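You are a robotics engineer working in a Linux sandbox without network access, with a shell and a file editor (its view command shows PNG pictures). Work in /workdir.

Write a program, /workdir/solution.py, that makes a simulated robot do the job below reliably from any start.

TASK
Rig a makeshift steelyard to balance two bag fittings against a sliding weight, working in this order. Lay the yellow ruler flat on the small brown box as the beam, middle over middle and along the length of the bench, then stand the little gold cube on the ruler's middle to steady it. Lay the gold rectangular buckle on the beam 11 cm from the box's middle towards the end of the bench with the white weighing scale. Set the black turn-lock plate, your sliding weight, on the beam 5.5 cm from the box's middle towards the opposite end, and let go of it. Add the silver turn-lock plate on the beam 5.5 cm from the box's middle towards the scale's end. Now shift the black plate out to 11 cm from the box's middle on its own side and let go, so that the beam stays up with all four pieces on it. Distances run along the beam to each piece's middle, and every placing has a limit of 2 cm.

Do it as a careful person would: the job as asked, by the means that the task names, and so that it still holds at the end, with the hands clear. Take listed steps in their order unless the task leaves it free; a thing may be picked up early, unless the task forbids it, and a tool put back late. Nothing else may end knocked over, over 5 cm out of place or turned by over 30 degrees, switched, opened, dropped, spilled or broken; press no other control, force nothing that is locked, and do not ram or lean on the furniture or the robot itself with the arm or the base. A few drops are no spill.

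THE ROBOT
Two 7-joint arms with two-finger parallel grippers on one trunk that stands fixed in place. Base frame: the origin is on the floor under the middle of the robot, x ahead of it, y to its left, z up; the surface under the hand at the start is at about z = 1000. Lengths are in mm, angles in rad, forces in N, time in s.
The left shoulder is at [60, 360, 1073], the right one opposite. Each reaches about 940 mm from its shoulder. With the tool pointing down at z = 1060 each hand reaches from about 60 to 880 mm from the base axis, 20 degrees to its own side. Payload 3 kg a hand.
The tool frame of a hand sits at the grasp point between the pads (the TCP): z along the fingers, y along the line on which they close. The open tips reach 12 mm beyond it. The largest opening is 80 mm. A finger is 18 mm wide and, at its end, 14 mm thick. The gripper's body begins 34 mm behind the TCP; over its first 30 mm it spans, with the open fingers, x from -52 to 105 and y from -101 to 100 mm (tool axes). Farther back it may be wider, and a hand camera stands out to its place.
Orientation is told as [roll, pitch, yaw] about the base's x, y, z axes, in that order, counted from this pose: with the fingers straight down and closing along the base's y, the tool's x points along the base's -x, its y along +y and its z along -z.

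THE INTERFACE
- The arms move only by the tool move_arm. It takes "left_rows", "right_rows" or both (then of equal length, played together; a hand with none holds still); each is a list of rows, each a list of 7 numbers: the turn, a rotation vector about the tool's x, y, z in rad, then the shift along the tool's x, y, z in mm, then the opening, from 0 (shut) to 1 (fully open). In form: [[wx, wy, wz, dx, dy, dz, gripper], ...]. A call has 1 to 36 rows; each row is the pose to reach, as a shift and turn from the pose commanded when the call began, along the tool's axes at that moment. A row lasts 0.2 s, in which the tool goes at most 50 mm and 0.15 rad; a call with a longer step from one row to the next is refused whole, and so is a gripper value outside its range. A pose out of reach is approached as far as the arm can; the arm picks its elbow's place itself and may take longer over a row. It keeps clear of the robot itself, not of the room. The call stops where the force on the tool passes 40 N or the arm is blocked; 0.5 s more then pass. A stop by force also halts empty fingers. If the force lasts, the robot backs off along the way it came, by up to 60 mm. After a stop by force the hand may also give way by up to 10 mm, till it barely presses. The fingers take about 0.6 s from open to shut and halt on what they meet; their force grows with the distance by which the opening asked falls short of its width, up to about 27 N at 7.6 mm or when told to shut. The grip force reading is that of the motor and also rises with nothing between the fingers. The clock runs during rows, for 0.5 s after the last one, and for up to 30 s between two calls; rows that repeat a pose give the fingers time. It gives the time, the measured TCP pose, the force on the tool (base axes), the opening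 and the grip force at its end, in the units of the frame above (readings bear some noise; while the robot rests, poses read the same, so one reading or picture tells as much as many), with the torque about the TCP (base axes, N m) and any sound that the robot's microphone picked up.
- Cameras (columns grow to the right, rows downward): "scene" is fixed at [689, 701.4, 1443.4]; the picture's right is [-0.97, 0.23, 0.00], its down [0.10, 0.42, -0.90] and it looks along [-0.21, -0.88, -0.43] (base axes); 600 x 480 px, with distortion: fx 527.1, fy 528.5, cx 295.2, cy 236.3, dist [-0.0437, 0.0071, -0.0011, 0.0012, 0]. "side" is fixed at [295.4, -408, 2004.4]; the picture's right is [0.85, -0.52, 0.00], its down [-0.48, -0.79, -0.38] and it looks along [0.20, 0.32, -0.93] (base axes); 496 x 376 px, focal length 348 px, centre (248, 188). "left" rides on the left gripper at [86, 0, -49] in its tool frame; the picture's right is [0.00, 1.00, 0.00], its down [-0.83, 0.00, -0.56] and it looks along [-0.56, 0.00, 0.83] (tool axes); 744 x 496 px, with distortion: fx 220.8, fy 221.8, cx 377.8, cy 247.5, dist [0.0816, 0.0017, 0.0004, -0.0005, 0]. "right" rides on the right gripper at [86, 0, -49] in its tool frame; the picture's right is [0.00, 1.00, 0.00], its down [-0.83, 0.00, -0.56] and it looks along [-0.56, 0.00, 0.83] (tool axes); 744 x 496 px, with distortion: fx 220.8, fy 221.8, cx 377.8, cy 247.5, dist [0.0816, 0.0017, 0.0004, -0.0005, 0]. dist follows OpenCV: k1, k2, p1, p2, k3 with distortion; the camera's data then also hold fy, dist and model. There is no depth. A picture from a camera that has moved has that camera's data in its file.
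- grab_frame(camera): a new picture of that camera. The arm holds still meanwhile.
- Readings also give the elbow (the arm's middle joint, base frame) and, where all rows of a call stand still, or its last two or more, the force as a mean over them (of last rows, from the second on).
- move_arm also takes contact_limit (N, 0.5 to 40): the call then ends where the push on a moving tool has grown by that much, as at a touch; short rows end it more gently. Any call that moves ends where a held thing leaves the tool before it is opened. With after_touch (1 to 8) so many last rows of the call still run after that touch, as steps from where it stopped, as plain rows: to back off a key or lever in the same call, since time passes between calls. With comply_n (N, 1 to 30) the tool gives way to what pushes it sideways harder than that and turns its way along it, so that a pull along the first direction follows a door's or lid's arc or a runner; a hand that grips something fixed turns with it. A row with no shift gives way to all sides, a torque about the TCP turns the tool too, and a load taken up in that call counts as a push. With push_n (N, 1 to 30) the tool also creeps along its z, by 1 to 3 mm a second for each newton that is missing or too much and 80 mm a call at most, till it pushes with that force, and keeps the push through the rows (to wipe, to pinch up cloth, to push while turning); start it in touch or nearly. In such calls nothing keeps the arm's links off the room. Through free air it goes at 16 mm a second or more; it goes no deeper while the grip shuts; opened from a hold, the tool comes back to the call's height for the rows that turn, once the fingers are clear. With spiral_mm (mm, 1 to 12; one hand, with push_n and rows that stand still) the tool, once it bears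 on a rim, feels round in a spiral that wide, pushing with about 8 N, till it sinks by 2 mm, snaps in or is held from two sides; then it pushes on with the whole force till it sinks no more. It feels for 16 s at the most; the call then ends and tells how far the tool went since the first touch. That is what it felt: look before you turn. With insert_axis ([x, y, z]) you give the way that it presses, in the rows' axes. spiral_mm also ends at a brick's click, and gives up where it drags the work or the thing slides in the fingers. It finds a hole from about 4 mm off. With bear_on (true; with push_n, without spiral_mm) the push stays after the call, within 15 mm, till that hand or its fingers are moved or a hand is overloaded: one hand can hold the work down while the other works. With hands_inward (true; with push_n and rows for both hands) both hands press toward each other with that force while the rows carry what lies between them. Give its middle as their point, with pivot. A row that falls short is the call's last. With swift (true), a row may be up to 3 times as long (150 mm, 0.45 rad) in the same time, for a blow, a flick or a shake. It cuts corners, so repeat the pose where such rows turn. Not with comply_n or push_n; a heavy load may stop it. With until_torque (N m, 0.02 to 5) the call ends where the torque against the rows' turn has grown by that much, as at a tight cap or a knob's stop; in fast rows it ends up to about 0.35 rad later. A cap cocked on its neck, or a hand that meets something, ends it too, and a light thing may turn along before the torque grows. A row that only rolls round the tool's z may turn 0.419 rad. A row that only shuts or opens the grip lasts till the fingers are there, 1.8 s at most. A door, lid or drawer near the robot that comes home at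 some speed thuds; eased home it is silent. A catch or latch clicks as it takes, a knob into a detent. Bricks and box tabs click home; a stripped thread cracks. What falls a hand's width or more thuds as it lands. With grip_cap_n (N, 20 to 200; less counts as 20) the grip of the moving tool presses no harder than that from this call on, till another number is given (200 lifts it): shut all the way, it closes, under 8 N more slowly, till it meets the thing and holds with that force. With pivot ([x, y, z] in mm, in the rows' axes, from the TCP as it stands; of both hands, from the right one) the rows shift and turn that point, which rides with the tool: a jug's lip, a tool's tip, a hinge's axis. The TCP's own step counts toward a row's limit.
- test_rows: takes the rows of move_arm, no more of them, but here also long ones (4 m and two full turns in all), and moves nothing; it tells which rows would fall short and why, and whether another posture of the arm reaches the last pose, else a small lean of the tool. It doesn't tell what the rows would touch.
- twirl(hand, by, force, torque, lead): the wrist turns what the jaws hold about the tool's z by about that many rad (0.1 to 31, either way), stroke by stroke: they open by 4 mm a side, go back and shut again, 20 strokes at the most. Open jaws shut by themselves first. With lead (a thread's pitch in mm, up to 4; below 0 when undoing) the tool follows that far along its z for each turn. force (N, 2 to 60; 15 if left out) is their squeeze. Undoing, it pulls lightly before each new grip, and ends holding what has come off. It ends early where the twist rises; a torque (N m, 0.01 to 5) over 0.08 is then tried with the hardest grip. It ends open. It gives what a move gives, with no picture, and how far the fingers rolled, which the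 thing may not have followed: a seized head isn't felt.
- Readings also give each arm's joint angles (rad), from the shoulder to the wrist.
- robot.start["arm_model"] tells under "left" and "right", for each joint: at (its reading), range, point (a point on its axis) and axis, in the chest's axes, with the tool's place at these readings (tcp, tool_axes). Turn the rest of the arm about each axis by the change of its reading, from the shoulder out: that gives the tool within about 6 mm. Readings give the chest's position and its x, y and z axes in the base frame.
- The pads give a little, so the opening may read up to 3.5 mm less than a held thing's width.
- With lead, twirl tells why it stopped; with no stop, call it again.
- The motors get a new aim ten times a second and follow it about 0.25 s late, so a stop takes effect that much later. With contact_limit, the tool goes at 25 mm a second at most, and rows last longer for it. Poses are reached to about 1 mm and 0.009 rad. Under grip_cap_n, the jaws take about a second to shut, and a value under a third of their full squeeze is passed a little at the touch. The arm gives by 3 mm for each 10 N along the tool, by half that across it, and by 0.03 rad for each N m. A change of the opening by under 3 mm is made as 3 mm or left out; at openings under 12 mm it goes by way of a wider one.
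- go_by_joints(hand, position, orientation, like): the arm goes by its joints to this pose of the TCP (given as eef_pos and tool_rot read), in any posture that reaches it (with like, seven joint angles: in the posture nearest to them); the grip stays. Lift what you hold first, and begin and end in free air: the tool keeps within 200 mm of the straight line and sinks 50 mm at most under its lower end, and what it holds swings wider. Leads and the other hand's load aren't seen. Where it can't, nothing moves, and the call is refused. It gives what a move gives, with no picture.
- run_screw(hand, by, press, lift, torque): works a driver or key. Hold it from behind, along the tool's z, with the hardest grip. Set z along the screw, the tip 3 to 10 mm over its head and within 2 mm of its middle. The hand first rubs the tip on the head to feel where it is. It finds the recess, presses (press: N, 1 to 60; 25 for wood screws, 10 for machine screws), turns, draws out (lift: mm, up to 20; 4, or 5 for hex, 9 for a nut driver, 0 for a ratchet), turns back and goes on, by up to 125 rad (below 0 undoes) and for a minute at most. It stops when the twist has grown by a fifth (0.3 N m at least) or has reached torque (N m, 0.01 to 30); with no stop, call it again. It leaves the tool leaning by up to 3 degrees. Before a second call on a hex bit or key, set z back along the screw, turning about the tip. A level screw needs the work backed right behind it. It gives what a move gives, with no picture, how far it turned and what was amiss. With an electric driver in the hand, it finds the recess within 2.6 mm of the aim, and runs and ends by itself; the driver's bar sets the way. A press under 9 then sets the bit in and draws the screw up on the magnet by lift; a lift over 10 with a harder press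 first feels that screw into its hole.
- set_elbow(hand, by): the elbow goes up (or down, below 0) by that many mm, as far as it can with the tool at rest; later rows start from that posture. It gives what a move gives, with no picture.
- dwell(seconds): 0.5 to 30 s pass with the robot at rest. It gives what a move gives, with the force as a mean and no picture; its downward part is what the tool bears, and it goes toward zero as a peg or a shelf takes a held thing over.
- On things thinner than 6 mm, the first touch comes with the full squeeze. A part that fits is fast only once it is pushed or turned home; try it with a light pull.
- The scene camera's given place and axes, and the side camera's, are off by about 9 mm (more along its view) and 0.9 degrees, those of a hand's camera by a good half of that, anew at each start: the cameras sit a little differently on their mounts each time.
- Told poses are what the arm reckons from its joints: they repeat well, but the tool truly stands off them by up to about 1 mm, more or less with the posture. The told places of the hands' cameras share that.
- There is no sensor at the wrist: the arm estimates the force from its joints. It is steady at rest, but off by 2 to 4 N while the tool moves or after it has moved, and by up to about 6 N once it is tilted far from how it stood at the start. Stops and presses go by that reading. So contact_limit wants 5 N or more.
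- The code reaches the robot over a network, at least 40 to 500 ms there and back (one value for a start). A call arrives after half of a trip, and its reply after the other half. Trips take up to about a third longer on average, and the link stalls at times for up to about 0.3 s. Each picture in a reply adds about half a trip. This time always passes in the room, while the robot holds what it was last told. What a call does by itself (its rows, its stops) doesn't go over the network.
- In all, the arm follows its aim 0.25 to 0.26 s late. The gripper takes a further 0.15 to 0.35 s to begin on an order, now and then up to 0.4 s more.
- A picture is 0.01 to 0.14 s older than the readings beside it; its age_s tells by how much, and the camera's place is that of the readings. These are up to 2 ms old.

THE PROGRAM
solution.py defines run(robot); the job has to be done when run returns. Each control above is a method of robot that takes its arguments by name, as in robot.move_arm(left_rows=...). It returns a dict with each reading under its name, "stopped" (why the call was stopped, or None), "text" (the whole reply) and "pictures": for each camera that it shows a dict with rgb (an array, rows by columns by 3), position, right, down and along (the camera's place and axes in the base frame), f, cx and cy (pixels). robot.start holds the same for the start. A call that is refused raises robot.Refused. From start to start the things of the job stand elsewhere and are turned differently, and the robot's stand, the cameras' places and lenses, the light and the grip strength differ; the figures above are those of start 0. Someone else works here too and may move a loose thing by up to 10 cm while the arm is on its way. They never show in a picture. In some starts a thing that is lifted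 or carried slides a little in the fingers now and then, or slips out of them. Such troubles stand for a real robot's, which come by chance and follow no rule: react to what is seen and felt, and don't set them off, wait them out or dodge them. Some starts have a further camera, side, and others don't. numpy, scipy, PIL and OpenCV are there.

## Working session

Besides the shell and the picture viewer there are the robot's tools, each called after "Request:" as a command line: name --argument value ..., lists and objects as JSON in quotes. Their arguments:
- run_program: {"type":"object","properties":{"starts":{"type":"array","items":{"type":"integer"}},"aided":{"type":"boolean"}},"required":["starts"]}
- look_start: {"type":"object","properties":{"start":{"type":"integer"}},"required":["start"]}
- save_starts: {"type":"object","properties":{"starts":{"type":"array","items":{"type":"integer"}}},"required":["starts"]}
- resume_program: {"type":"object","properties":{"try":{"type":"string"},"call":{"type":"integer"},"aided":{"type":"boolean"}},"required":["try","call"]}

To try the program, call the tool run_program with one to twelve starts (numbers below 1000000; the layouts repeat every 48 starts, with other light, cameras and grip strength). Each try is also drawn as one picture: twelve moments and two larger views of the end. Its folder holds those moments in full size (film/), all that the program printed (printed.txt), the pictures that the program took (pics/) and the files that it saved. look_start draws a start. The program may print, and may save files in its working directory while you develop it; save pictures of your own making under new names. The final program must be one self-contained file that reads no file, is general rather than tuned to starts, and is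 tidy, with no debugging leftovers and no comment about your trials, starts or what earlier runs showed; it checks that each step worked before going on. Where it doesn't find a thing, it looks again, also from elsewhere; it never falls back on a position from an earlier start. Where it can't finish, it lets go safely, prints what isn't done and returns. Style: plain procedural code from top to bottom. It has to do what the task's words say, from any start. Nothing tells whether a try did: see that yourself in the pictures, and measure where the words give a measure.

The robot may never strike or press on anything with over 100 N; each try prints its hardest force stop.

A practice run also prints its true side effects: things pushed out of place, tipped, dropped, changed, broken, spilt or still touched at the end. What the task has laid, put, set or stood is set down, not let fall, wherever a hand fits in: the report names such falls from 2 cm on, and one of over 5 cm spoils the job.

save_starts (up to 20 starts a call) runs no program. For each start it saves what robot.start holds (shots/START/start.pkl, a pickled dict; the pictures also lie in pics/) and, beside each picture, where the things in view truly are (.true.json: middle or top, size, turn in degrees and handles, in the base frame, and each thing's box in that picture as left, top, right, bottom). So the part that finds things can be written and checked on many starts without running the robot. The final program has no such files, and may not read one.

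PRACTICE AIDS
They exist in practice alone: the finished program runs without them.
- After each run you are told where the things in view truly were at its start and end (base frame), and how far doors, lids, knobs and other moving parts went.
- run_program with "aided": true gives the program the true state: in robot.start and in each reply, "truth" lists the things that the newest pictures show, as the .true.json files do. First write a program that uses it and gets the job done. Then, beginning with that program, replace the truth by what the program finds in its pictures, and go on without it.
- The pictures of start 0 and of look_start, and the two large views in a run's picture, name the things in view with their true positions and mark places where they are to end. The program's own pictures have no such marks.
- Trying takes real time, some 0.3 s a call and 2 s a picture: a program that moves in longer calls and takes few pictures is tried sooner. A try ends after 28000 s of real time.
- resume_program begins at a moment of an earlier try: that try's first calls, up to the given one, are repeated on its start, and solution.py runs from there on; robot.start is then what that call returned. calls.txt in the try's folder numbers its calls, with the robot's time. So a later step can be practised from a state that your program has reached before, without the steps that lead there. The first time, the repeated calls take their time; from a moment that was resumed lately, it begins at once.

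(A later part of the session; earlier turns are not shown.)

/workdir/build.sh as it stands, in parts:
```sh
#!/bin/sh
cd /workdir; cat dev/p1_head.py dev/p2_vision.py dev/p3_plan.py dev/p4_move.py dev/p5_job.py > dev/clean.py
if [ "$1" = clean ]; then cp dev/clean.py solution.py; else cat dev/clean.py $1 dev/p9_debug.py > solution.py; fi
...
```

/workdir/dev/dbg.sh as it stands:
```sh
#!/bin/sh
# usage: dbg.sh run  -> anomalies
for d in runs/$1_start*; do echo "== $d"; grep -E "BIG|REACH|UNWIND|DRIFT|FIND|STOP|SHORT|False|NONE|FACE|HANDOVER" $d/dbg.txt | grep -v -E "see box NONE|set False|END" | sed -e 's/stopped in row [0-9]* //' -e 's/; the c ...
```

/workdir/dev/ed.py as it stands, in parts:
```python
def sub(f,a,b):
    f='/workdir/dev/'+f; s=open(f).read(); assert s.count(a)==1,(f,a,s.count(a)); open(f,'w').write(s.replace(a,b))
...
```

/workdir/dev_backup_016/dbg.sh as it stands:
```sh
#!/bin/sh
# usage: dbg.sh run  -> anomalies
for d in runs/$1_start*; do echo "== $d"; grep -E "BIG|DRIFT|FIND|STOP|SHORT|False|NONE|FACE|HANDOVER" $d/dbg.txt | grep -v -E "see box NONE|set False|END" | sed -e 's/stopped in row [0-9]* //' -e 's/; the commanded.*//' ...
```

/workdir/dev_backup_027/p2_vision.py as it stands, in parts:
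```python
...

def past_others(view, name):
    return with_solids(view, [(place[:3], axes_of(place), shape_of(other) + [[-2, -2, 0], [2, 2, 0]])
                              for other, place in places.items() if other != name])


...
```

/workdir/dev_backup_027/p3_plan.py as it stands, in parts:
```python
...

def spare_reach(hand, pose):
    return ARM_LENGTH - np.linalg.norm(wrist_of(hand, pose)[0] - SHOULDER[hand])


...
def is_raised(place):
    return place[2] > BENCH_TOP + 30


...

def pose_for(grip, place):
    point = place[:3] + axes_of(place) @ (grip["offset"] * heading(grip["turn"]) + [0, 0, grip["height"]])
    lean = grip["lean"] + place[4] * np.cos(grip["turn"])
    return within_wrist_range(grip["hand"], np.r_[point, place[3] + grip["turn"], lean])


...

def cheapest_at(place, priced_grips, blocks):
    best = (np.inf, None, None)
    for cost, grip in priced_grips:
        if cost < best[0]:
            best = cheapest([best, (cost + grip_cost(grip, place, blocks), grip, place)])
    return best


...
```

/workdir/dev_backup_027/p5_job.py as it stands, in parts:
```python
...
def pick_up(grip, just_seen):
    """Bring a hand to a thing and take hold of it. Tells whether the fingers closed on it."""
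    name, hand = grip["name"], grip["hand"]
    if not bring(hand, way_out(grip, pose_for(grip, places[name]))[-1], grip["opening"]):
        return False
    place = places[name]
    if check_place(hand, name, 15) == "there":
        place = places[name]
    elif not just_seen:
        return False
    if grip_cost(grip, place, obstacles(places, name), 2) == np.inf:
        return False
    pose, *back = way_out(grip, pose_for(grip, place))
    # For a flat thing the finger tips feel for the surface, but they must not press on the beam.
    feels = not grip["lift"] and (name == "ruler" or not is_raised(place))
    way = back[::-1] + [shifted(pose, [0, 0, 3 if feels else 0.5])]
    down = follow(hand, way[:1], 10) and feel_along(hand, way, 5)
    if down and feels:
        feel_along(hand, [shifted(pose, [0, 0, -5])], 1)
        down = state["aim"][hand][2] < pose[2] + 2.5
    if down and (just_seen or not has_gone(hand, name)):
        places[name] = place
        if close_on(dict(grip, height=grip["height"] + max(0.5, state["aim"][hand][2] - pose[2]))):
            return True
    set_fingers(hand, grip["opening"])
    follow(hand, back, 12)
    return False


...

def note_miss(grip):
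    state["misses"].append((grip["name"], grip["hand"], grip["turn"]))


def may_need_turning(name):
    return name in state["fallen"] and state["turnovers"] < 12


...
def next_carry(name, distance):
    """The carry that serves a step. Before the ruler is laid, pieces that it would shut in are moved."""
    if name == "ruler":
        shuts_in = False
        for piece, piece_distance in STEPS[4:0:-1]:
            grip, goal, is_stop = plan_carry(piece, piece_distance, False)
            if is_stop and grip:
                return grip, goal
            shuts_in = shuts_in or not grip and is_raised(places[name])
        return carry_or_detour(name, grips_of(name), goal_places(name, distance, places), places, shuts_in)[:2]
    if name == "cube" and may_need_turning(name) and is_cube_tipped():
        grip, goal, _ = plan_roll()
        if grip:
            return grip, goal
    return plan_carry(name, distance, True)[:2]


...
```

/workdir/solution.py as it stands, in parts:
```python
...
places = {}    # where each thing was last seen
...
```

View /workdir/v/t30.png

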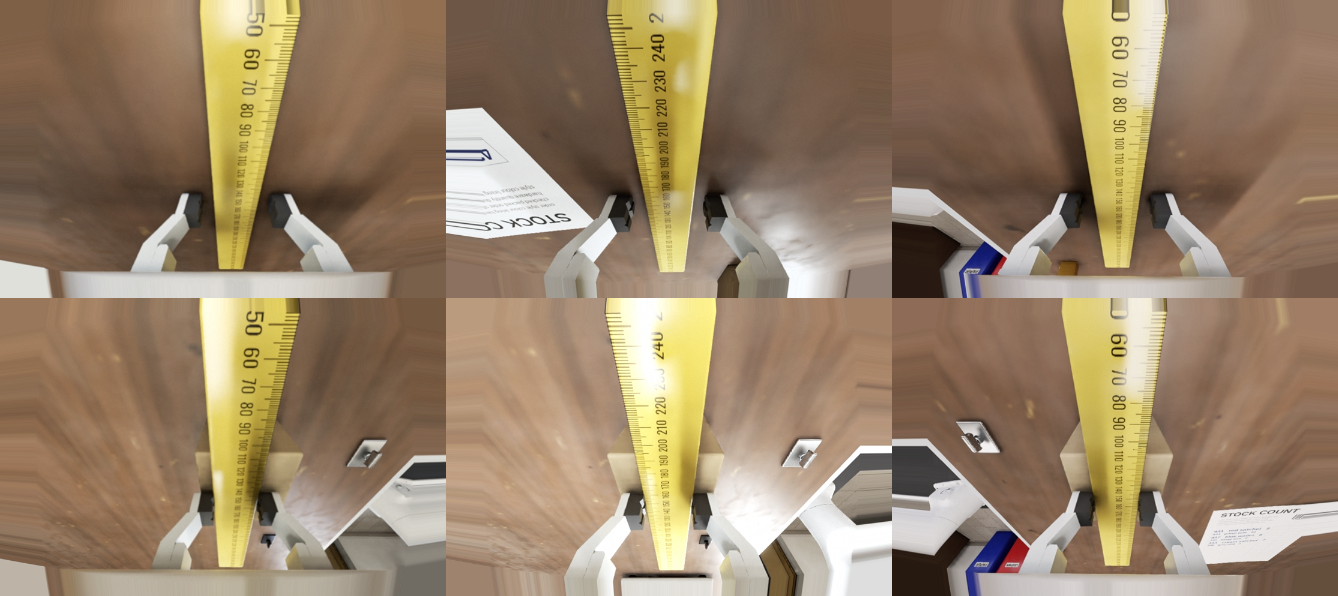

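Request:
run_program --starts '[144,146,147,148,151,152,154,157,158,159,160,161]' --aided true

```text
start 144: the program ran to its end; ended at 331 s after 131 calls; force stops 0; side effects: none; picture: runs/029_start144/film.png
truly, at the start (base frame, mm): ruler middle [533.0, -433.0, 1001.0], turned -90.0 degrees; small brown box middle [670.0, 0.0, 1035.0], turned -90.0 degrees; letter die middle [824.0, -87.0, 1011.0], turned -48.0 degrees; buckle middle [688.0, 155.0, 1002.0], turned -46.0 degrees; turn-lock plate middle [590.0, 250.0, 1008.0], turned -90.0 degrees; turn-lock plate middle [510.0, 10.0, 1008.0], turned -90.0 degrees; counting scale tare key middle [553.0, 538.0, 1050.0], slid to -0.0 (shut 0.0, open 2.0)
truly, at the end (base frame, mm): ruler middle [670.0, -2.0, 1071.0], turned 89.0 degrees; small brown box middle [670.0, 0.0, 1035.0], turned -90.0 degrees; letter die middle [672.0, -1.0, 1084.0], turned 0.0 degrees; buckle middle [671.0, 110.0, 1075.0], turned -90.0 degrees; turn-lock plate middle [671.0, -111.0, 1081.0], turned -91.0 degrees; turn-lock plate middle [673.0, 56.0, 1081.0], turned -90.0 degrees; parcel tape roll middle [620.0, -750.0, 1072.0], turned 91.0 degrees; counting scale pan middle [708.0, 670.0, 1099.0], slid to 0.5 (shut -2.0, open 12.0); zip stop box middle [735.0, 650.0, 1126.0], turned -93.0 degrees; counting scale middle [680.0, 670.0, 1040.0], turned -90.0 degrees; parcel tape roll middle [620.0, -750.0, 1024.0], turned 37.0 degrees
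truly, parts that move: counting scale tare key slides from 0 (shut) to 2 (open) mm: -0 at the start, -0 to -0 on the way, -0 at the end; sample key slides from 0 (shut) to 2 (open) mm: -0 at the start, -0 to -0 on the way, -0 at the end; counting scale pan slides from -2 (shut) to 12 (open) mm: 0.5 at the start, 0.5 to 0.5 on the way, 0.5 at the end
Done: the beam is up with all four pieces in their places.

start 146: the program ran to its end; ended at 394 s after 169 calls; force stops 0; side effects: none; picture: runs/029_start146/film.png
truly, at the start (base frame, mm): ruler middle [560.0, -223.0, 1001.0], turned -90.0 degrees; small brown box middle [670.0, -100.0, 1035.0], turned -90.0 degrees; letter die middle [469.0, -205.0, 1011.0], turned -144.0 degrees; buckle middle [625.0, -3.0, 1002.0], turned 113.0 degrees; turn-lock plate middle [590.0, 150.0, 1008.0], turned -90.0 degrees; turn-lock plate middle [510.0, -90.0, 1008.0], turned -90.0 degrees; counting scale tare key middle [553.0, 438.0, 1050.0], slid to -0.0 (shut 0.0, open 2.0); sample key middle [553.0, 466.0, 1050.0], slid to -0.0 (shut 0.0, open 2.0)
truly, at the end (base frame, mm): ruler middle [669.0, -99.0, 1071.0], turned -90.0 degrees; small brown box middle [670.0, -100.0, 1035.0], turned -90.0 degrees; letter die middle [670.0, -101.0, 1084.0], turned -90.0 degrees; buckle middle [670.0, 6.0, 1075.0], turned 89.0 degrees; turn-lock plate middle [670.0, -211.0, 1081.0], turned -90.0 degrees; turn-lock plate middle [669.0, -47.0, 1081.0], turned -90.0 degrees; sample key middle [553.0, 466.0, 1050.0], slid to -0.0 (shut 0.0, open 2.0); counting scale tare key middle [553.0, 438.0, 1050.0], slid to -0.0 (shut 0.0, open 2.0); counting scale pan middle [708.0, 570.0, 1099.0], slid to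 0.5 (shut -2.0, open 12.0); counting scale middle [680.0, 570.0, 1040.0], turned -90.0 degrees
truly, parts that move: counting scale tare key slides from 0 (shut) to 2 (open) mm: -0 at the start, -0 to -0 on the way, -0 at the end; sample key slides from 0 (shut) to 2 (open) mm: -0 at the start, -0 to -0 on the way, -0 at the end; counting scale pan slides from -2 (shut) to 12 (open) mm: 0.5 at the start, 0.5 to 0.5 on the way, 0.5 at the end
Done: the beam is up with all four pieces in their places.

start 147: the program ran to its end; ended at 394 s after 134 calls; force stops 0; side effects: none; picture: runs/029_start147/film.png
truly, at the start (base frame, mm): ruler middle [662.0, -225.0, 1001.0], turned -90.0 degrees; small brown box middle [720.0, 0.0, 1035.0], turned -90.0 degrees; letter die middle [840.0, -27.0, 1011.0], turned -81.0 degrees; buckle middle [813.0, 56.0, 1002.0], turned -55.0 degrees; turn-lock plate middle [640.0, 250.0, 1008.0], turned -90.0 degrees; turn-lock plate middle [560.0, 10.0, 1008.0], turned -90.0 degrees; counting scale tare key middle [603.0, 538.0, 1050.0], slid to -0.0 (shut 0.0, open 2.0); sample key middle [603.0, 566.0, 1050.0], slid to -0.0 (shut 0.0, open 2.0); eyelet box middle [785.0, 650.0, 1170.0], turned -87.0 degrees; zip stop box middle [785.0, 650.0, 1126.0], turned -93.0 degrees; counting scale pan middle [758.0, 670.0, 1099.0], slid to 0.5 (shut -2.0, open 12.0)
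truly, at the end (base frame, mm): ruler middle [720.0, 2.0, 1071.0], turned -90.0 degrees; small brown box middle [720.0, 0.0, 1035.0], turned -90.0 degrees; letter die middle [723.0, 0.0, 1084.0], turned -90.0 degrees; buckle middle [720.0, 110.0, 1075.0], turned -91.0 degrees; turn-lock plate middle [722.0, -110.0, 1081.0], turned -89.0 degrees; turn-lock plate middle [719.0, 57.0, 1081.0], turned -90.0 degrees; parcel tape roll middle [670.0, -750.0, 1072.0], turned 91.0 degrees; parcel tape roll middle [670.0, -750.0, 1024.0], turned 37.0 degrees
truly, parts that move: counting scale tare key slides from 0 (shut) to 2 (open) mm: -0 at the start, -0 to -0 on the way, -0 at the end; sample key slides from 0 (shut) to 2 (open) mm: -0 at the start, -0 to -0 on the way, -0 at the end; counting scale pan slides from -2 (shut) to 12 (open) mm: 0.5 at the start, 0.5 to 0.5 on the way, 0.5 at the end
Done: the beam is up with all four pieces in their places.

start 148: the program ran to its end; ended at 375 s after 171 calls; force stops 0; side effects: none; picture: runs/029_start148/film.png
truly, at the start (base frame, mm): ruler middle [727.0, -375.0, 1001.0], turned -90.0 degrees; small brown box middle [720.0, 50.0, 1035.0], turned -90.0 degrees; letter die middle [548.0, -309.0, 1011.0], turned 114.0 degrees; buckle middle [592.0, 420.0, 1002.0], turned -17.0 degrees; turn-lock plate middle [640.0, 300.0, 1008.0], turned -90.0 degrees; turn-lock plate middle [560.0, 60.0, 1008.0], turned -90.0 degrees; counting scale tare key middle [603.0, 588.0, 1050.0], slid to -0.0 (shut 0.0, open 2.0); sample key middle [603.0, 616.0, 1050.0], slid to -0.0 (shut 0.0, open 2.0)
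truly, at the end (base frame, mm): ruler middle [722.0, 49.0, 1071.0], turned 90.0 degrees; small brown box middle [720.0, 50.0, 1035.0], turned -90.0 degrees; letter die middle [726.0, 50.0, 1084.0], turned -180.0 degrees; buckle middle [721.0, 159.0, 1075.0], turned -90.0 degrees; turn-lock plate middle [723.0, -61.0, 1081.0], turned -89.0 degrees; turn-lock plate middle [723.0, 106.0, 1081.0], turned -90.0 degrees; parcel tape roll middle [670.0, -700.0, 1072.0], turned 91.0 degrees; parcel tape roll middle [670.0, -700.0, 1024.0], turned 37.0 degrees; eyelet box middle [785.0, 700.0, 1170.0], turned -87.0 degrees
truly, parts that move: counting scale tare key slides from 0 (shut) to 2 (open) mm: -0 at the start, -0 to -0 on the way, -0 at the end; sample key slides from 0 (shut) to 2 (open) mm: -0 at the start, -0 to -0 on the way, -0 at the end; counting scale pan slides from -2 (shut) to 12 (open) mm: 0.5 at the start, 0.5 to 0.5 on the way, 0.5 at the end
Done: the beam is up with all four pieces in their places.

start 151: the program ran to its end; ended at 427 s after 173 calls; force stops 0; side effects: none; picture: runs/029_start151/film.png
truly, at the start (base frame, mm): ruler middle [774.0, -253.0, 1001.0], turned -90.0 degrees; small brown box middle [670.0, -50.0, 1035.0], turned -90.0 degrees; letter die middle [743.0, -26.0, 1011.0], turned -158.0 degrees; buckle middle [720.0, 201.0, 1002.0], turned 11.0 degrees; turn-lock plate middle [590.0, 200.0, 1008.0], turned -90.0 degrees; turn-lock plate middle [510.0, -40.0, 1008.0], turned -90.0 degrees; counting scale tare key middle [553.0, 488.0, 1050.0], slid to -0.0 (shut 0.0, open 2.0); sample key middle [553.0, 516.0, 1050.0], slid to -0.0 (shut 0.0, open 2.0); eyelet box middle [735.0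, 600.0, 1170.0], turned -87.0 degrees; zip stop box middle [735.0, 600.0, 1126.0], turned -93.0 degrees; order sheet middle [970.0, -320.0, 1000.0], its own corners [[892.0, -485.0, 1000.0], [1099.0, -448.0, 1000.0], [1048.0, -156.0, 1000.0], [841.0, -192.0, 1000.0]], 100% lying open; counting scale pan middle [708.0, 620.0, 1099.0], slid to 0.5 (shut -2.0, open 12.0); counting scale middle [680.0, 620.0, 1040.0], turned -90.0 degrees
truly, at the end (base frame, mm): ruler middle [670.0, -54.0, 1071.0], turned -90.0 degrees; small brown box middle [670.0, -50.0, 1035.0], turned -90.0 degrees; letter die middle [673.0, -51.0, 1084.0], turned 90.0 degrees; buckle middle [671.0, 62.0, 1075.0], turned -91.0 degrees; turn-lock plate middle [673.0, -161.0, 1081.0], turned -90.0 degrees; turn-lock plate middle [672.0, 3.0, 1081.0], turned -90.0 degrees; eyelet box middle [735.0, 600.0, 1170.0], turned -87.0 degrees; counting scale pan middle [708.0, 620.0, 1099.0], slid to 0.5 (shut -2.0, open 12.0); zip stop box middle [735.0, 600.0, 1126.0], turned -93.0 degrees; counting scale middle [680.0, 620.0, 1040.0], turned -90.0 degrees; parcel tape roll middle [620.0, -800.0, 1072.0], turned 91.0 degrees
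truly, parts that move: counting scale tare key slides from 0 (shut) to 2 (open) mm: -0 at the start, -0 to -0 on the way, -0 at the end; sample key slides from 0 (shut) to 2 (open) mm: -0 at the start, -0 to -0 on the way, -0 at the end; counting scale pan slides from -2 (shut) to 12 (open) mm: 0.5 at the start, 0.5 to 0.5 on the way, 0.5 at the end
Done: the beam is up with all four pieces in their places.

start 152: the program ran to its end; ended at 290 s after 103 calls; force stops 0; side effects: none; picture: runs/029_start152/film.png
truly, at the start (base frame, mm): ruler middle [695.0, -144.0, 1001.0], turned -90.0 degrees; small brown box middle [570.0, 100.0, 1035.0], turned -90.0 degrees; letter die middle [452.0, -265.0, 1011.0], turned 142.0 degrees; buckle middle [641.0, 308.0, 1002.0], turned -146.0 degrees; turn-lock plate middle [490.0, 350.0, 1008.0], turned -90.0 degrees; turn-lock plate middle [410.0, 110.0, 1008.0], turned -90.0 degrees; order sheet middle [870.0, -170.0, 1000.0], its own corners [[792.0, -334.0, 1000.0], [999.0, -298.0, 1000.0], [948.0, -6.0, 1000.0], [741.0, -42.0, 1000.0]], 100% lying open; counting scale tare key middle [453.0, 638.0, 1050.0], slid to -0.0 (shut 0.0, open 2.0); sample key middle [453.0, 666.0, 1050.0], slid to -0.0 (shut 0.0, open 2.0)
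truly, at the end (base frame, mm): ruler middle [568.0, 103.0, 1071.0], turned -90.0 degrees; small brown box middle [570.0, 100.0, 1035.0], turned -90.0 degrees; letter die middle [569.0, 100.0, 1084.0], turned 180.0 degrees; buckle middle [568.0, 212.0, 1075.0], turned -90.0 degrees; turn-lock plate middle [570.0, -10.0, 1081.0], turned -90.0 degrees; turn-lock plate middle [568.0, 155.0, 1081.0], turned -89.0 degrees; parcel tape roll middle [520.0, -650.0, 1072.0], turned 91.0 degrees; parcel tape roll middle [520.0, -650.0, 1024.0], turned 37.0 degrees; lid middle [670.0, -730.0, 1222.0], turned -90.0 degrees; parcel tape roll middle [671.0, -621.0, 1072.0], turned -71.0 degrees; small tape roll middle [450.0, -821.0, 1081.0], turned -90.0 degrees; steel flask middle [670.0, -730.0, 1116.0], turned -90.0 degrees; parcel tape roll middle [670.0, -620.0, 1024.0], turned -82.0 degrees; tape stand middle [450.0, -830.0, 1057.0], turned -90.0 degrees
truly, parts that move: counting scale tare key slides from 0 (shut) to 2 (open) mm: -0 at the start, -0 to -0 on the way, -0 at the end; sample key slides from 0 (shut) to 2 (open) mm: -0 at the start, -0 to -0 on the way, -0 at the end; counting scale pan slides from -2 (shut) to 12 (open) mm: 0.5 at the start, 0.5 to 0.5 on the way, 0.5 at the end
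Done: the beam is up with all four pieces in their places.

start 154: the program ran to its end; ended at 302 s after 120 calls; force stops 0; side effects: none; picture: runs/029_start154/film.png
truly, at the start (base frame, mm): ruler middle [660.0, -241.0, 1001.0], turned -90.0 degrees; small brown box middle [720.0, 0.0, 1035.0], turned -90.0 degrees; letter die middle [612.0, -364.0, 1011.0], turned -142.0 degrees; buckle middle [548.0, -50.0, 1002.0], turned 169.0 degrees; turn-lock plate middle [640.0, 250.0, 1008.0], turned -90.0 degrees; turn-lock plate middle [560.0, 10.0, 1008.0], turned -90.0 degrees; counting scale tare key middle [603.0, 538.0, 1050.0], slid to -0.0 (shut 0.0, open 2.0); sample key middle [603.0, 566.0, 1050.0], slid to -0.0 (shut 0.0, open 2.0)
truly, at the end (base frame, mm): ruler middle [721.0, -1.0, 1071.0], turned -90.0 degrees; small brown box middle [720.0, 0.0, 1035.0], turned -90.0 degrees; letter die middle [722.0, 0.0, 1084.0], turned -91.0 degrees; buckle middle [721.0, 109.0, 1075.0], turned -91.0 degrees; turn-lock plate middle [722.0, -111.0, 1081.0], turned -91.0 degrees; turn-lock plate middle [722.0, 55.0, 1081.0], turned -90.0 degrees; parcel tape roll middle [670.0, -750.0, 1072.0], turned 91.0 degrees; parcel tape roll middle [670.0, -750.0, 1024.0], turned 37.0 degrees
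truly, parts that move: counting scale tare key slides from 0 (shut) to 2 (open) mm: -0 at the start, -0 to -0 on the way, -0 at the end; sample key slides from 0 (shut) to 2 (open) mm: -0 at the start, -0 to -0 on the way, -0 at the end; counting scale pan slides from -2 (shut) to 12 (open) mm: 0.5 at the start, 0.5 to 0.5 on the way, 0.5 at the end
Done: the beam is up with all four pieces in their places.

start 157: the program ran to its end; ended at 346 s after 161 calls; force stops 0; side effects: none; picture: runs/029_start157/film.png
truly, at the start (base frame, mm): ruler middle [750.0, -194.0, 1001.0], turned -90.0 degrees; small brown box middle [620.0, 0.0, 1035.0], turned -90.0 degrees; letter die middle [711.0, -395.0, 1011.0], turned 140.0 degrees; buckle middle [584.0, -95.0, 1002.0], turned -58.0 degrees; turn-lock plate middle [540.0, 250.0, 1008.0], turned -90.0 degrees; turn-lock plate middle [460.0, 10.0, 1008.0], turned -90.0 degrees
truly, at the end (base frame, mm): ruler middle [618.0, 1.0, 1071.0], turned -90.0 degrees; small brown box middle [620.0, 0.0, 1035.0], turned -90.0 degrees; letter die middle [614.0, -1.0, 1084.0], turned -179.0 degrees; buckle middle [616.0, 113.0, 1075.0], turned -90.0 degrees; turn-lock plate middle [620.0, -110.0, 1081.0], turned -89.0 degrees; turn-lock plate middle [617.0, 54.0, 1081.0], turned -89.0 degrees; eyelet box middle [685.0, 650.0, 1170.0], turned -87.0 degrees; zip stop box middle [685.0, 650.0, 1126.0], turned -93.0 degrees; counting scale pan middle [658.0, 670.0, 1099.0], slid to 0.5 (shut -2.0, open 12.0); parcel tape roll middle [570.0, -750.0, 1072.0], turned 91.0 degrees; counting scale middle [630.0, 670.0, 1040.0], turned -90.0 degrees; parcel tape roll middle [570.0, -750.0, 1024.0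], turned 37.0 degrees; parcel tape roll middle [721.0, -721.0, 1072.0], turned -71.0 degrees
truly, parts that move: counting scale tare key slides from 0 (shut) to 2 (open) mm: -0 at the start, -0 to -0 on the way, -0 at the end; sample key slides from 0 (shut) to 2 (open) mm: -0 at the start, -0 to -0 on the way, -0 at the end; counting scale pan slides from -2 (shut) to 12 (open) mm: 0.5 at the start, 0.5 to 0.5 on the way, 0.5 at the end
Done: the beam is up with all four pieces in their places.

start 158: the program ran to its end; ended at 313 s after 128 calls; force stops 0; side effects: none; picture: runs/029_start158/film.png
truly, at the start (base frame, mm): ruler middle [566.0, -286.0, 1001.0], turned -90.0 degrees; small brown box middle [670.0, 100.0, 1035.0], turned -90.0 degrees; letter die middle [522.0, -108.0, 1011.0], turned 131.0 degrees; buckle middle [594.0, 86.0, 1002.0], turned 47.0 degrees; turn-lock plate middle [590.0, 350.0, 1008.0], turned -90.0 degrees; turn-lock plate middle [510.0, 110.0, 1008.0], turned -90.0 degrees; counting scale tare key middle [553.0, 638.0, 1050.0], slid to -0.0 (shut 0.0, open 2.0); sample key middle [553.0, 666.0, 1050.0], slid to -0.0 (shut 0.0, open 2.0)
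truly, at the end (base frame, mm): ruler middle [669.0, 102.0, 1071.0], turned -90.0 degrees; small brown box middle [670.0, 100.0, 1035.0], turned -90.0 degrees; letter die middle [668.0, 100.0, 1084.0], turned -180.0 degrees; buckle middle [667.0, 211.0, 1075.0], turned -90.0 degrees; turn-lock plate middle [670.0, -10.0, 1081.0], turned -89.0 degrees; turn-lock plate middle [668.0, 154.0, 1081.0], turned -89.0 degrees; parcel tape roll middle [620.0, -650.0, 1072.0], turned 91.0 degrees; parcel tape roll middle [620.0, -650.0, 1024.0], turned 37.0 degrees; small tape roll middle [550.0, -821.0, 1081.0], turned -90.0 degrees; lid middle [770.0, -730.0, 1222.0], turned -90.0 degrees; tape stand middle [550.0, -830.0, 1057.0], turned -90.0 degrees; counting scale pan middle [708.0, 770.0, 1099.0], slid to 0.5 (shut -2.0, open 12.0); parcel tape roll middle [771.0, -621.0, 1072.0], turned -71.0 degrees
truly, parts that move: counting scale tare key slides from 0 (shut) to 2 (open) mm: -0 at the start, -0 to -0 on the way, -0 at the end; sample key slides from 0 (shut) to 2 (open) mm: -0 at the start, -0 to -0 on the way, -0 at the end; counting scale pan slides from -2 (shut) to 12 (open) mm: 0.5 at the start, 0.5 to 0.5 on the way, 0.5 at the end
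Done: the beam is up with all four pieces in their places.

start 159: the program ran to its end; ended at 318 s after 140 calls; force stops 0; side effects: none; picture: runs/029_start159/film.png
truly, at the start (base frame, mm): ruler middle [541.0, -284.0, 1001.0], turned -90.0 degrees; small brown box middle [670.0, 0.0, 1035.0], turned -90.0 degrees; letter die middle [585.0, -46.0, 1011.0], turned -172.0 degrees; buckle middle [666.0, 99.0, 1002.0], turned 34.0 degrees; turn-lock plate middle [590.0, 250.0, 1008.0], turned -90.0 degrees; turn-lock plate middle [510.0, 10.0, 1008.0], turned -90.0 degrees
truly, at the end (base frame, mm): ruler middle [669.0, 1.0, 1071.0], turned -90.0 degrees; small brown box middle [670.0, 0.0, 1035.0], turned -90.0 degrees; letter die middle [669.0, -1.0, 1084.0], turned -180.0 degrees; buckle middle [668.0, 110.0, 1075.0], turned 90.0 degrees; turn-lock plate middle [669.0, -109.0, 1081.0], turned -90.0 degrees; turn-lock plate middle [669.0, 55.0, 1081.0], turned -90.0 degrees; counting scale tare key middle [553.0, 538.0, 1050.0], slid to -0.0 (shut 0.0, open 2.0); sample key middle [553.0, 566.0, 1050.0], slid to -0.0 (shut 0.0, open 2.0); eyelet box middle [735.0, 650.0, 1170.0], turned -87.0 degrees; parcel tape roll middle [620.0, -750.0, 1072.0], turned 91.0 degrees; counting scale pan middle [708.0, 670.0, 1099.0], slid to 0.5 (shut -2.0, open 12.0); zip stop box middle [735.0, 650.0, 1126.0], turned -93.0 degrees; counting scale middle [680.0, 670.0, 1040.0], turned -90.0 degrees; parcel tape roll middle [620.0, -750.0, 1024.0], turned 37.0 degrees
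truly, parts that move: counting scale tare key slides from 0 (shut) to 2 (open) mm: -0 at the start, -0 to -0 on the way, -0 at the end; sample key slides from 0 (shut) to 2 (open) mm: -0 at the start, -0 to -0 on the way, -0 at the end; counting scale pan slides from -2 (shut) to 12 (open) mm: 0.5 at the start, 0.5 to 0.5 on the way, 0.5 at the end
Done: the beam is up with all four pieces in their places.

start 160: the program ran to its end; ended at 278 s after 112 calls; force stops 0; side effects: none; picture: runs/029_start160/film.png
truly, at the start (base frame, mm): ruler middle [541.0, -224.0, 1001.0], turned -90.0 degrees; small brown box middle [670.0, 0.0, 1035.0], turned -90.0 degrees; letter die middle [640.0, -315.0, 1011.0], turned -117.0 degrees; buckle middle [515.0, 321.0, 1002.0], turned -39.0 degrees; turn-lock plate middle [590.0, 250.0, 1008.0], turned -90.0 degrees; turn-lock plate middle [510.0, 10.0, 1008.0], turned -90.0 degrees; counting scale tare key middle [553.0, 538.0, 1050.0], slid to -0.0 (shut 0.0, open 2.0); sample key middle [553.0, 566.0, 1050.0], slid to -0.0 (shut 0.0, open 2.0)
truly, at the end (base frame, mm): ruler middle [668.0, 4.0, 1071.0], turned -89.0 degrees; small brown box middle [670.0, 0.0, 1035.0], turned -90.0 degrees; letter die middle [667.0, -1.0, 1084.0], turned -89.0 degrees; buckle middle [671.0, 110.0, 1075.0], turned -90.0 degrees; turn-lock plate middle [669.0, -110.0, 1081.0], turned -88.0 degrees; turn-lock plate middle [666.0, 55.0, 1081.0], turned -89.0 degrees; parcel tape roll middle [620.0, -750.0, 1072.0], turned 91.0 degrees; counting scale middle [680.0, 670.0, 1040.0], turned -90.0 degrees; parcel tape roll middle [620.0, -750.0, 1024.0], turned 37.0 degrees
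truly, parts that move: counting scale tare key slides from 0 (shut) to 2 (open) mm: -0 at the start, -0 to -0 on the way, -0 at the end; sample key slides from 0 (shut) to 2 (open) mm: -0 at the start, -0 to -0 on the way, -0 at the end; counting scale pan slides from -2 (shut) to 12 (open) mm: 0.5 at the start, 0.5 to 0.5 on the way, 0.5 at the end
Done: the beam is up with all four pieces in their places.

start 161: the program ran to its end; ended at 399 s after 179 calls; force stops 0; side effects: none; picture: runs/029_start161/film.png
truly, at the start (base frame, mm): ruler middle [632.0, -209.0, 1001.0], turned -90.0 degrees; small brown box middle [720.0, 0.0, 1035.0], turned -90.0 degrees; letter die middle [751.0, -169.0, 1011.0], turned 7.0 degrees; buckle middle [563.0, 242.0, 1002.0], turned 53.0 degrees; turn-lock plate middle [640.0, 250.0, 1008.0], turned -90.0 degrees; turn-lock plate middle [560.0, 10.0, 1008.0], turned -90.0 degrees; counting scale tare key middle [603.0, 538.0, 1050.0], slid to -0.0 (shut 0.0, open 2.0); sample key middle [603.0, 566.0, 1050.0], slid to -0.0 (shut 0.0, open 2.0)
truly, at the end (base frame, mm): ruler middle [723.0, 1.0, 1071.0], turned -90.0 degrees; small brown box middle [720.0, 0.0, 1035.0], turned -90.0 degrees; letter die middle [726.0, -1.0, 1084.0], turned 90.0 degrees; buckle middle [724.0, 108.0, 1075.0], turned 90.0 degrees; turn-lock plate middle [722.0, -111.0, 1081.0], turned -90.0 degrees; turn-lock plate middle [721.0, 55.0, 1081.0], turned -89.0 degrees; parcel tape roll middle [670.0, -750.0, 1072.0], turned 91.0 degrees; eyelet box middle [785.0, 650.0, 1170.0], turned -87.0 degrees; counting scale pan middle [758.0, 670.0, 1099.0], slid to 0.5 (shut -2.0, open 12.0); zip stop box middle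 [785.0, 650.0, 1126.0], turned -93.0 degrees; parcel tape roll middle [670.0, -750.0, 1024.0], turned 37.0 degrees
truly, parts that move: counting scale tare key slides from 0 (shut) to 2 (open) mm: -0 at the start, -0 to -0 on the way, -0 at the end; sample key slides from 0 (shut) to 2 (open) mm: -0 at the start, -0 to -0 on the way, -0 at the end; counting scale pan slides from -2 (shut) to 12 (open) mm: 0.5 at the start, 0.5 to 0.5 on the way, 0.5 at the end
Done: the beam is up with all four pieces in their places.
```

```bash
cd /workdir && dev/dbg.sh 029 | grep -v -E "plate NONE|DRIFT True|ruler NONE|FACE tipped False|see ruler.*BIG|survey:" | cut -c1-110 | head -70
```

```text
== runs/029_start144
== runs/029_start146
89.0 SLIP
 94.3 FIND buckle [ 488. 16. 1037.] true [ 487 17 1000 0]
133.5 SLIP
 137.7 FIND ruler [ 671. -102. 1091.] true [ 671 -99 1070 0]
243.4 SLIP
 247.5 FIND buckle [ 563. 11. 1088.] true [ 532 13 1000 0]
== runs/029_start147
 42.6 FIND buckle [ 720. 1. 1000.] true [ 813 56 1000 0]
== runs/029_start148
 66.8 check False ruler moved
 66.8 pick False w 51.0 ruler (678 -414 1000 y89) err 2 -15 0 a0 BIG
 66.8 FIND ruler [ 678. -414. 1000.] true [ 676 -399 1000 0]
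169.8 SLIP
 175.2 FIND buckle [ 608. 292. 1042.] true [ 604 330 1000 0]
201.4 SLIP
 206.9 FIND buckle [ 635. 158. 1095.] true [ 621 181 1000 0]
258.4 SLIP
 264.0 FIND black plate [ 627. 56. 1092.] true [ 628 93 1000 0]
== runs/029_start151
 73.2 #8 see cube NONE 
 73.2 pick False w 40.0 cube (741 -24 1000 y23) err -2 2 0 a1
 73.2 FIND cube [ 741. -24. 1000.] true [ 743 -26 1000 0]
 78.6 #10 see cube NONE 
 94.8 #13 see cube NONE 
 106.3 pick False w 51.5 cube (742 -24 1000 y22) err -60 31 0 a11 BIG
 106.3 FIND cube [ 742. -24. 1000.] true [ 802 -55 1000 0]
260.1 SLIP
 265.9 FIND black plate [ 588. 204. 1043.] true [ 589 201 1000 0]
327.0 SLIP
 333.2 FIND silver plate [ 509. -37. 1044.] true [ 509 -40 1000 0]
== runs/029_start152
== runs/029_start154
 69.5 check False ruler moved
 69.5 pick False w 51.1 ruler (683 -286 1000 y88) err 0 0 0 a0
 69.5 FIND ruler [ 683. -286. 1000.] true [ 683 -286 1000 0]
== runs/029_start157
 78.1 pick False w 62.0 buckle (584 -96 1000 y121) err -16 54 0 a1 BIG
 78.1 FIND buckle [ 584. -96. 1000.] true [ 600 -150 1000 0]
 239.0 release black plate (617 -57 1079 y89) err 0 -2 6 a0 BIG ruler tilt 0.0
262.1 SLIP
 266.0 FIND silver plate [ 500. 42. 1074.] true [ 477 25 1000 0]
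== runs/029_start158
== runs/029_start159
 82.2 check False gone buckle (659 100 1000 y33) err 92 3 0 a2 BIG
 85.4 pick False w 62.1 buckle (659 100 1000 y33) err 92 3 0 a2 BIG
 85.4 FIND buckle [ 659. 100. 1000.] true [ 567 97 1000 0]
== runs/029_start160
== runs/029_start161
107.0 SLIP
 112.0 FIND ruler [ 628. -99. 1069.] true [ 628 -137 1000 0]
145.9 SLIP
 150.1 FIND ruler [ 628. -139. 1036.] true [ 628 -137 1000 0]
277.9 SLIP
 282.5 FIND black plate [ 640. 261. 1080.] true [ 640 260 1000 0]
```

```bash
cd /workdir && python - <<'E'
exec(open('dev/ed.py').read())
sub('p5_job.py','shuts_in = shuts_in or not grip and is_raised(places[name])','shuts_in = shuts_in or (not grip and is_raised(places[name]))')
sub('p5_job.py','''    """Bring a hand to a thing and take hold of it. Tells whether the fingers closed on it."""
''','''    """Bring a hand to a thing and take hold of it. Tells whether the fingers closed on it.

    The thing is looked at from above and again between the fingers. If a search has just confirmed
    its place, a poor view does not end the attempt, and the fingers' width decides.
    """
''')
sub('p5_job.py','''def note_miss(grip):
''','''def note_miss(grip):
    """Make a grip that did not work cost more from now on."""
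''')
sub('p5_job.py','''def may_need_turning(name):
''','''def may_need_turning(name):
    """Whether a thing has fallen, so that another face may be up, and is still worth turning over."""
''')
sub('p2_vision.py','''def past_others(view, name):
''','''def past_others(view, name):
    """The view, knowing what the other things hide."""
''')
sub('p3_plan.py','''def pose_for(grip, place):
''','''def pose_for(grip, place):
    """The tool's pose when a grip holds its thing at a place; None if the wrist can't turn so far."""
''')
sub('p3_plan.py','''def cheapest_at(place, priced_grips, blocks):
''','''def cheapest_at(place, priced_grips, blocks):
    """The cheapest of some grips at a place, as (cost, grip, place)."""
''')
sub('p3_plan.py','''def spare_reach(hand, pose):
''','''def spare_reach(hand, pose):
    """How much farther the arm could stretch at a pose."""
''')
E
./build.sh clean; awk 'length>120' solution.py; grep -n -i -E "truth|debug|open\(|pickle|start [0-9]|trial|run [0-9]" solution.py | cut -c1-130 | grep -v -E "trials|trial_places|trial place"; grep -n "#" solution.py | cut -c1-140
```

```text
1209 solution.py
18:# The job: each thing and its distance from the box's middle, positive towards the scale.
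24:# The things: length, width and height.
28:# Their shapes as blocks (lowest and highest corner), where one block is not enough.
35:# Their colours as bounds on yellowness, log(G G / R B), and redness, log(R / G); both are 0 for white.
40:LEAST_FIT = 0.36    # of a shape's edges to a picture's, for a thing to count as seen
41:LEAST_MARKING = 0.011    # for a face to count as printed or lettered
44:# Ways to hold each thing: the tool's yaw against its long side in degrees, the width between the
45:# pads (None for a grip askew, only good for a move on the bench), the finger tips' height over
46:# its foot, the largest lean in degrees, the offsets from its middle, and a cost.
55:ROLL = 1.22    # how far the cube is tipped to settle on its next face
57:# The hand without its fingers, as blocks in the tool's axes (lowest and highest corner).
61:PADS = (((-8.7, 40.2, -6), (8.5, 49.5, 9.2)), ((-8.7, -49.5, -6), (8.5, -40.2, 9.2)))  # dark, when open
68:# Where the left hand waits, in which posture, and from where it looks over the bench; the right hand mirrors it.
73:places = {}    # where each thing was last seen
74:state = {}     # the latest readings, each hand's aim and camera, the bench's map, what is held or has fallen
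81:# ---------------------------------------------------------------- geometry
153:# ---------------------------------------------------------------- seeing
316:    patch, least = (int(width / step) | 1, 0.05) if name == "buckle" else (5, 0.1)    # the buckle is an open frame
459:# ---------------------------------------------------------------- planning
673:        # A ruler that fell lies over what it meets, so then it has to go first.
699:# ---------------------------------------------------------------- moving
845:# ---------------------------------------------------------------- looking
938:        # Seen along its length, the ruler's ends tell less than they did from the side.
970:# ---------------------------------------------------------------- carrying
1003:    # For a flat thing the finger tips feel for the surface, but they must not press on the beam.
1102:            places[name] = turned(places[name], (-1) ** state["turnovers"])    # a zigzag brings every face up
1128:# ---------------------------------------------------------------- the job
1183:            # The steelyard has to come down and be rigged anew, as after a fall of the ruler.
```

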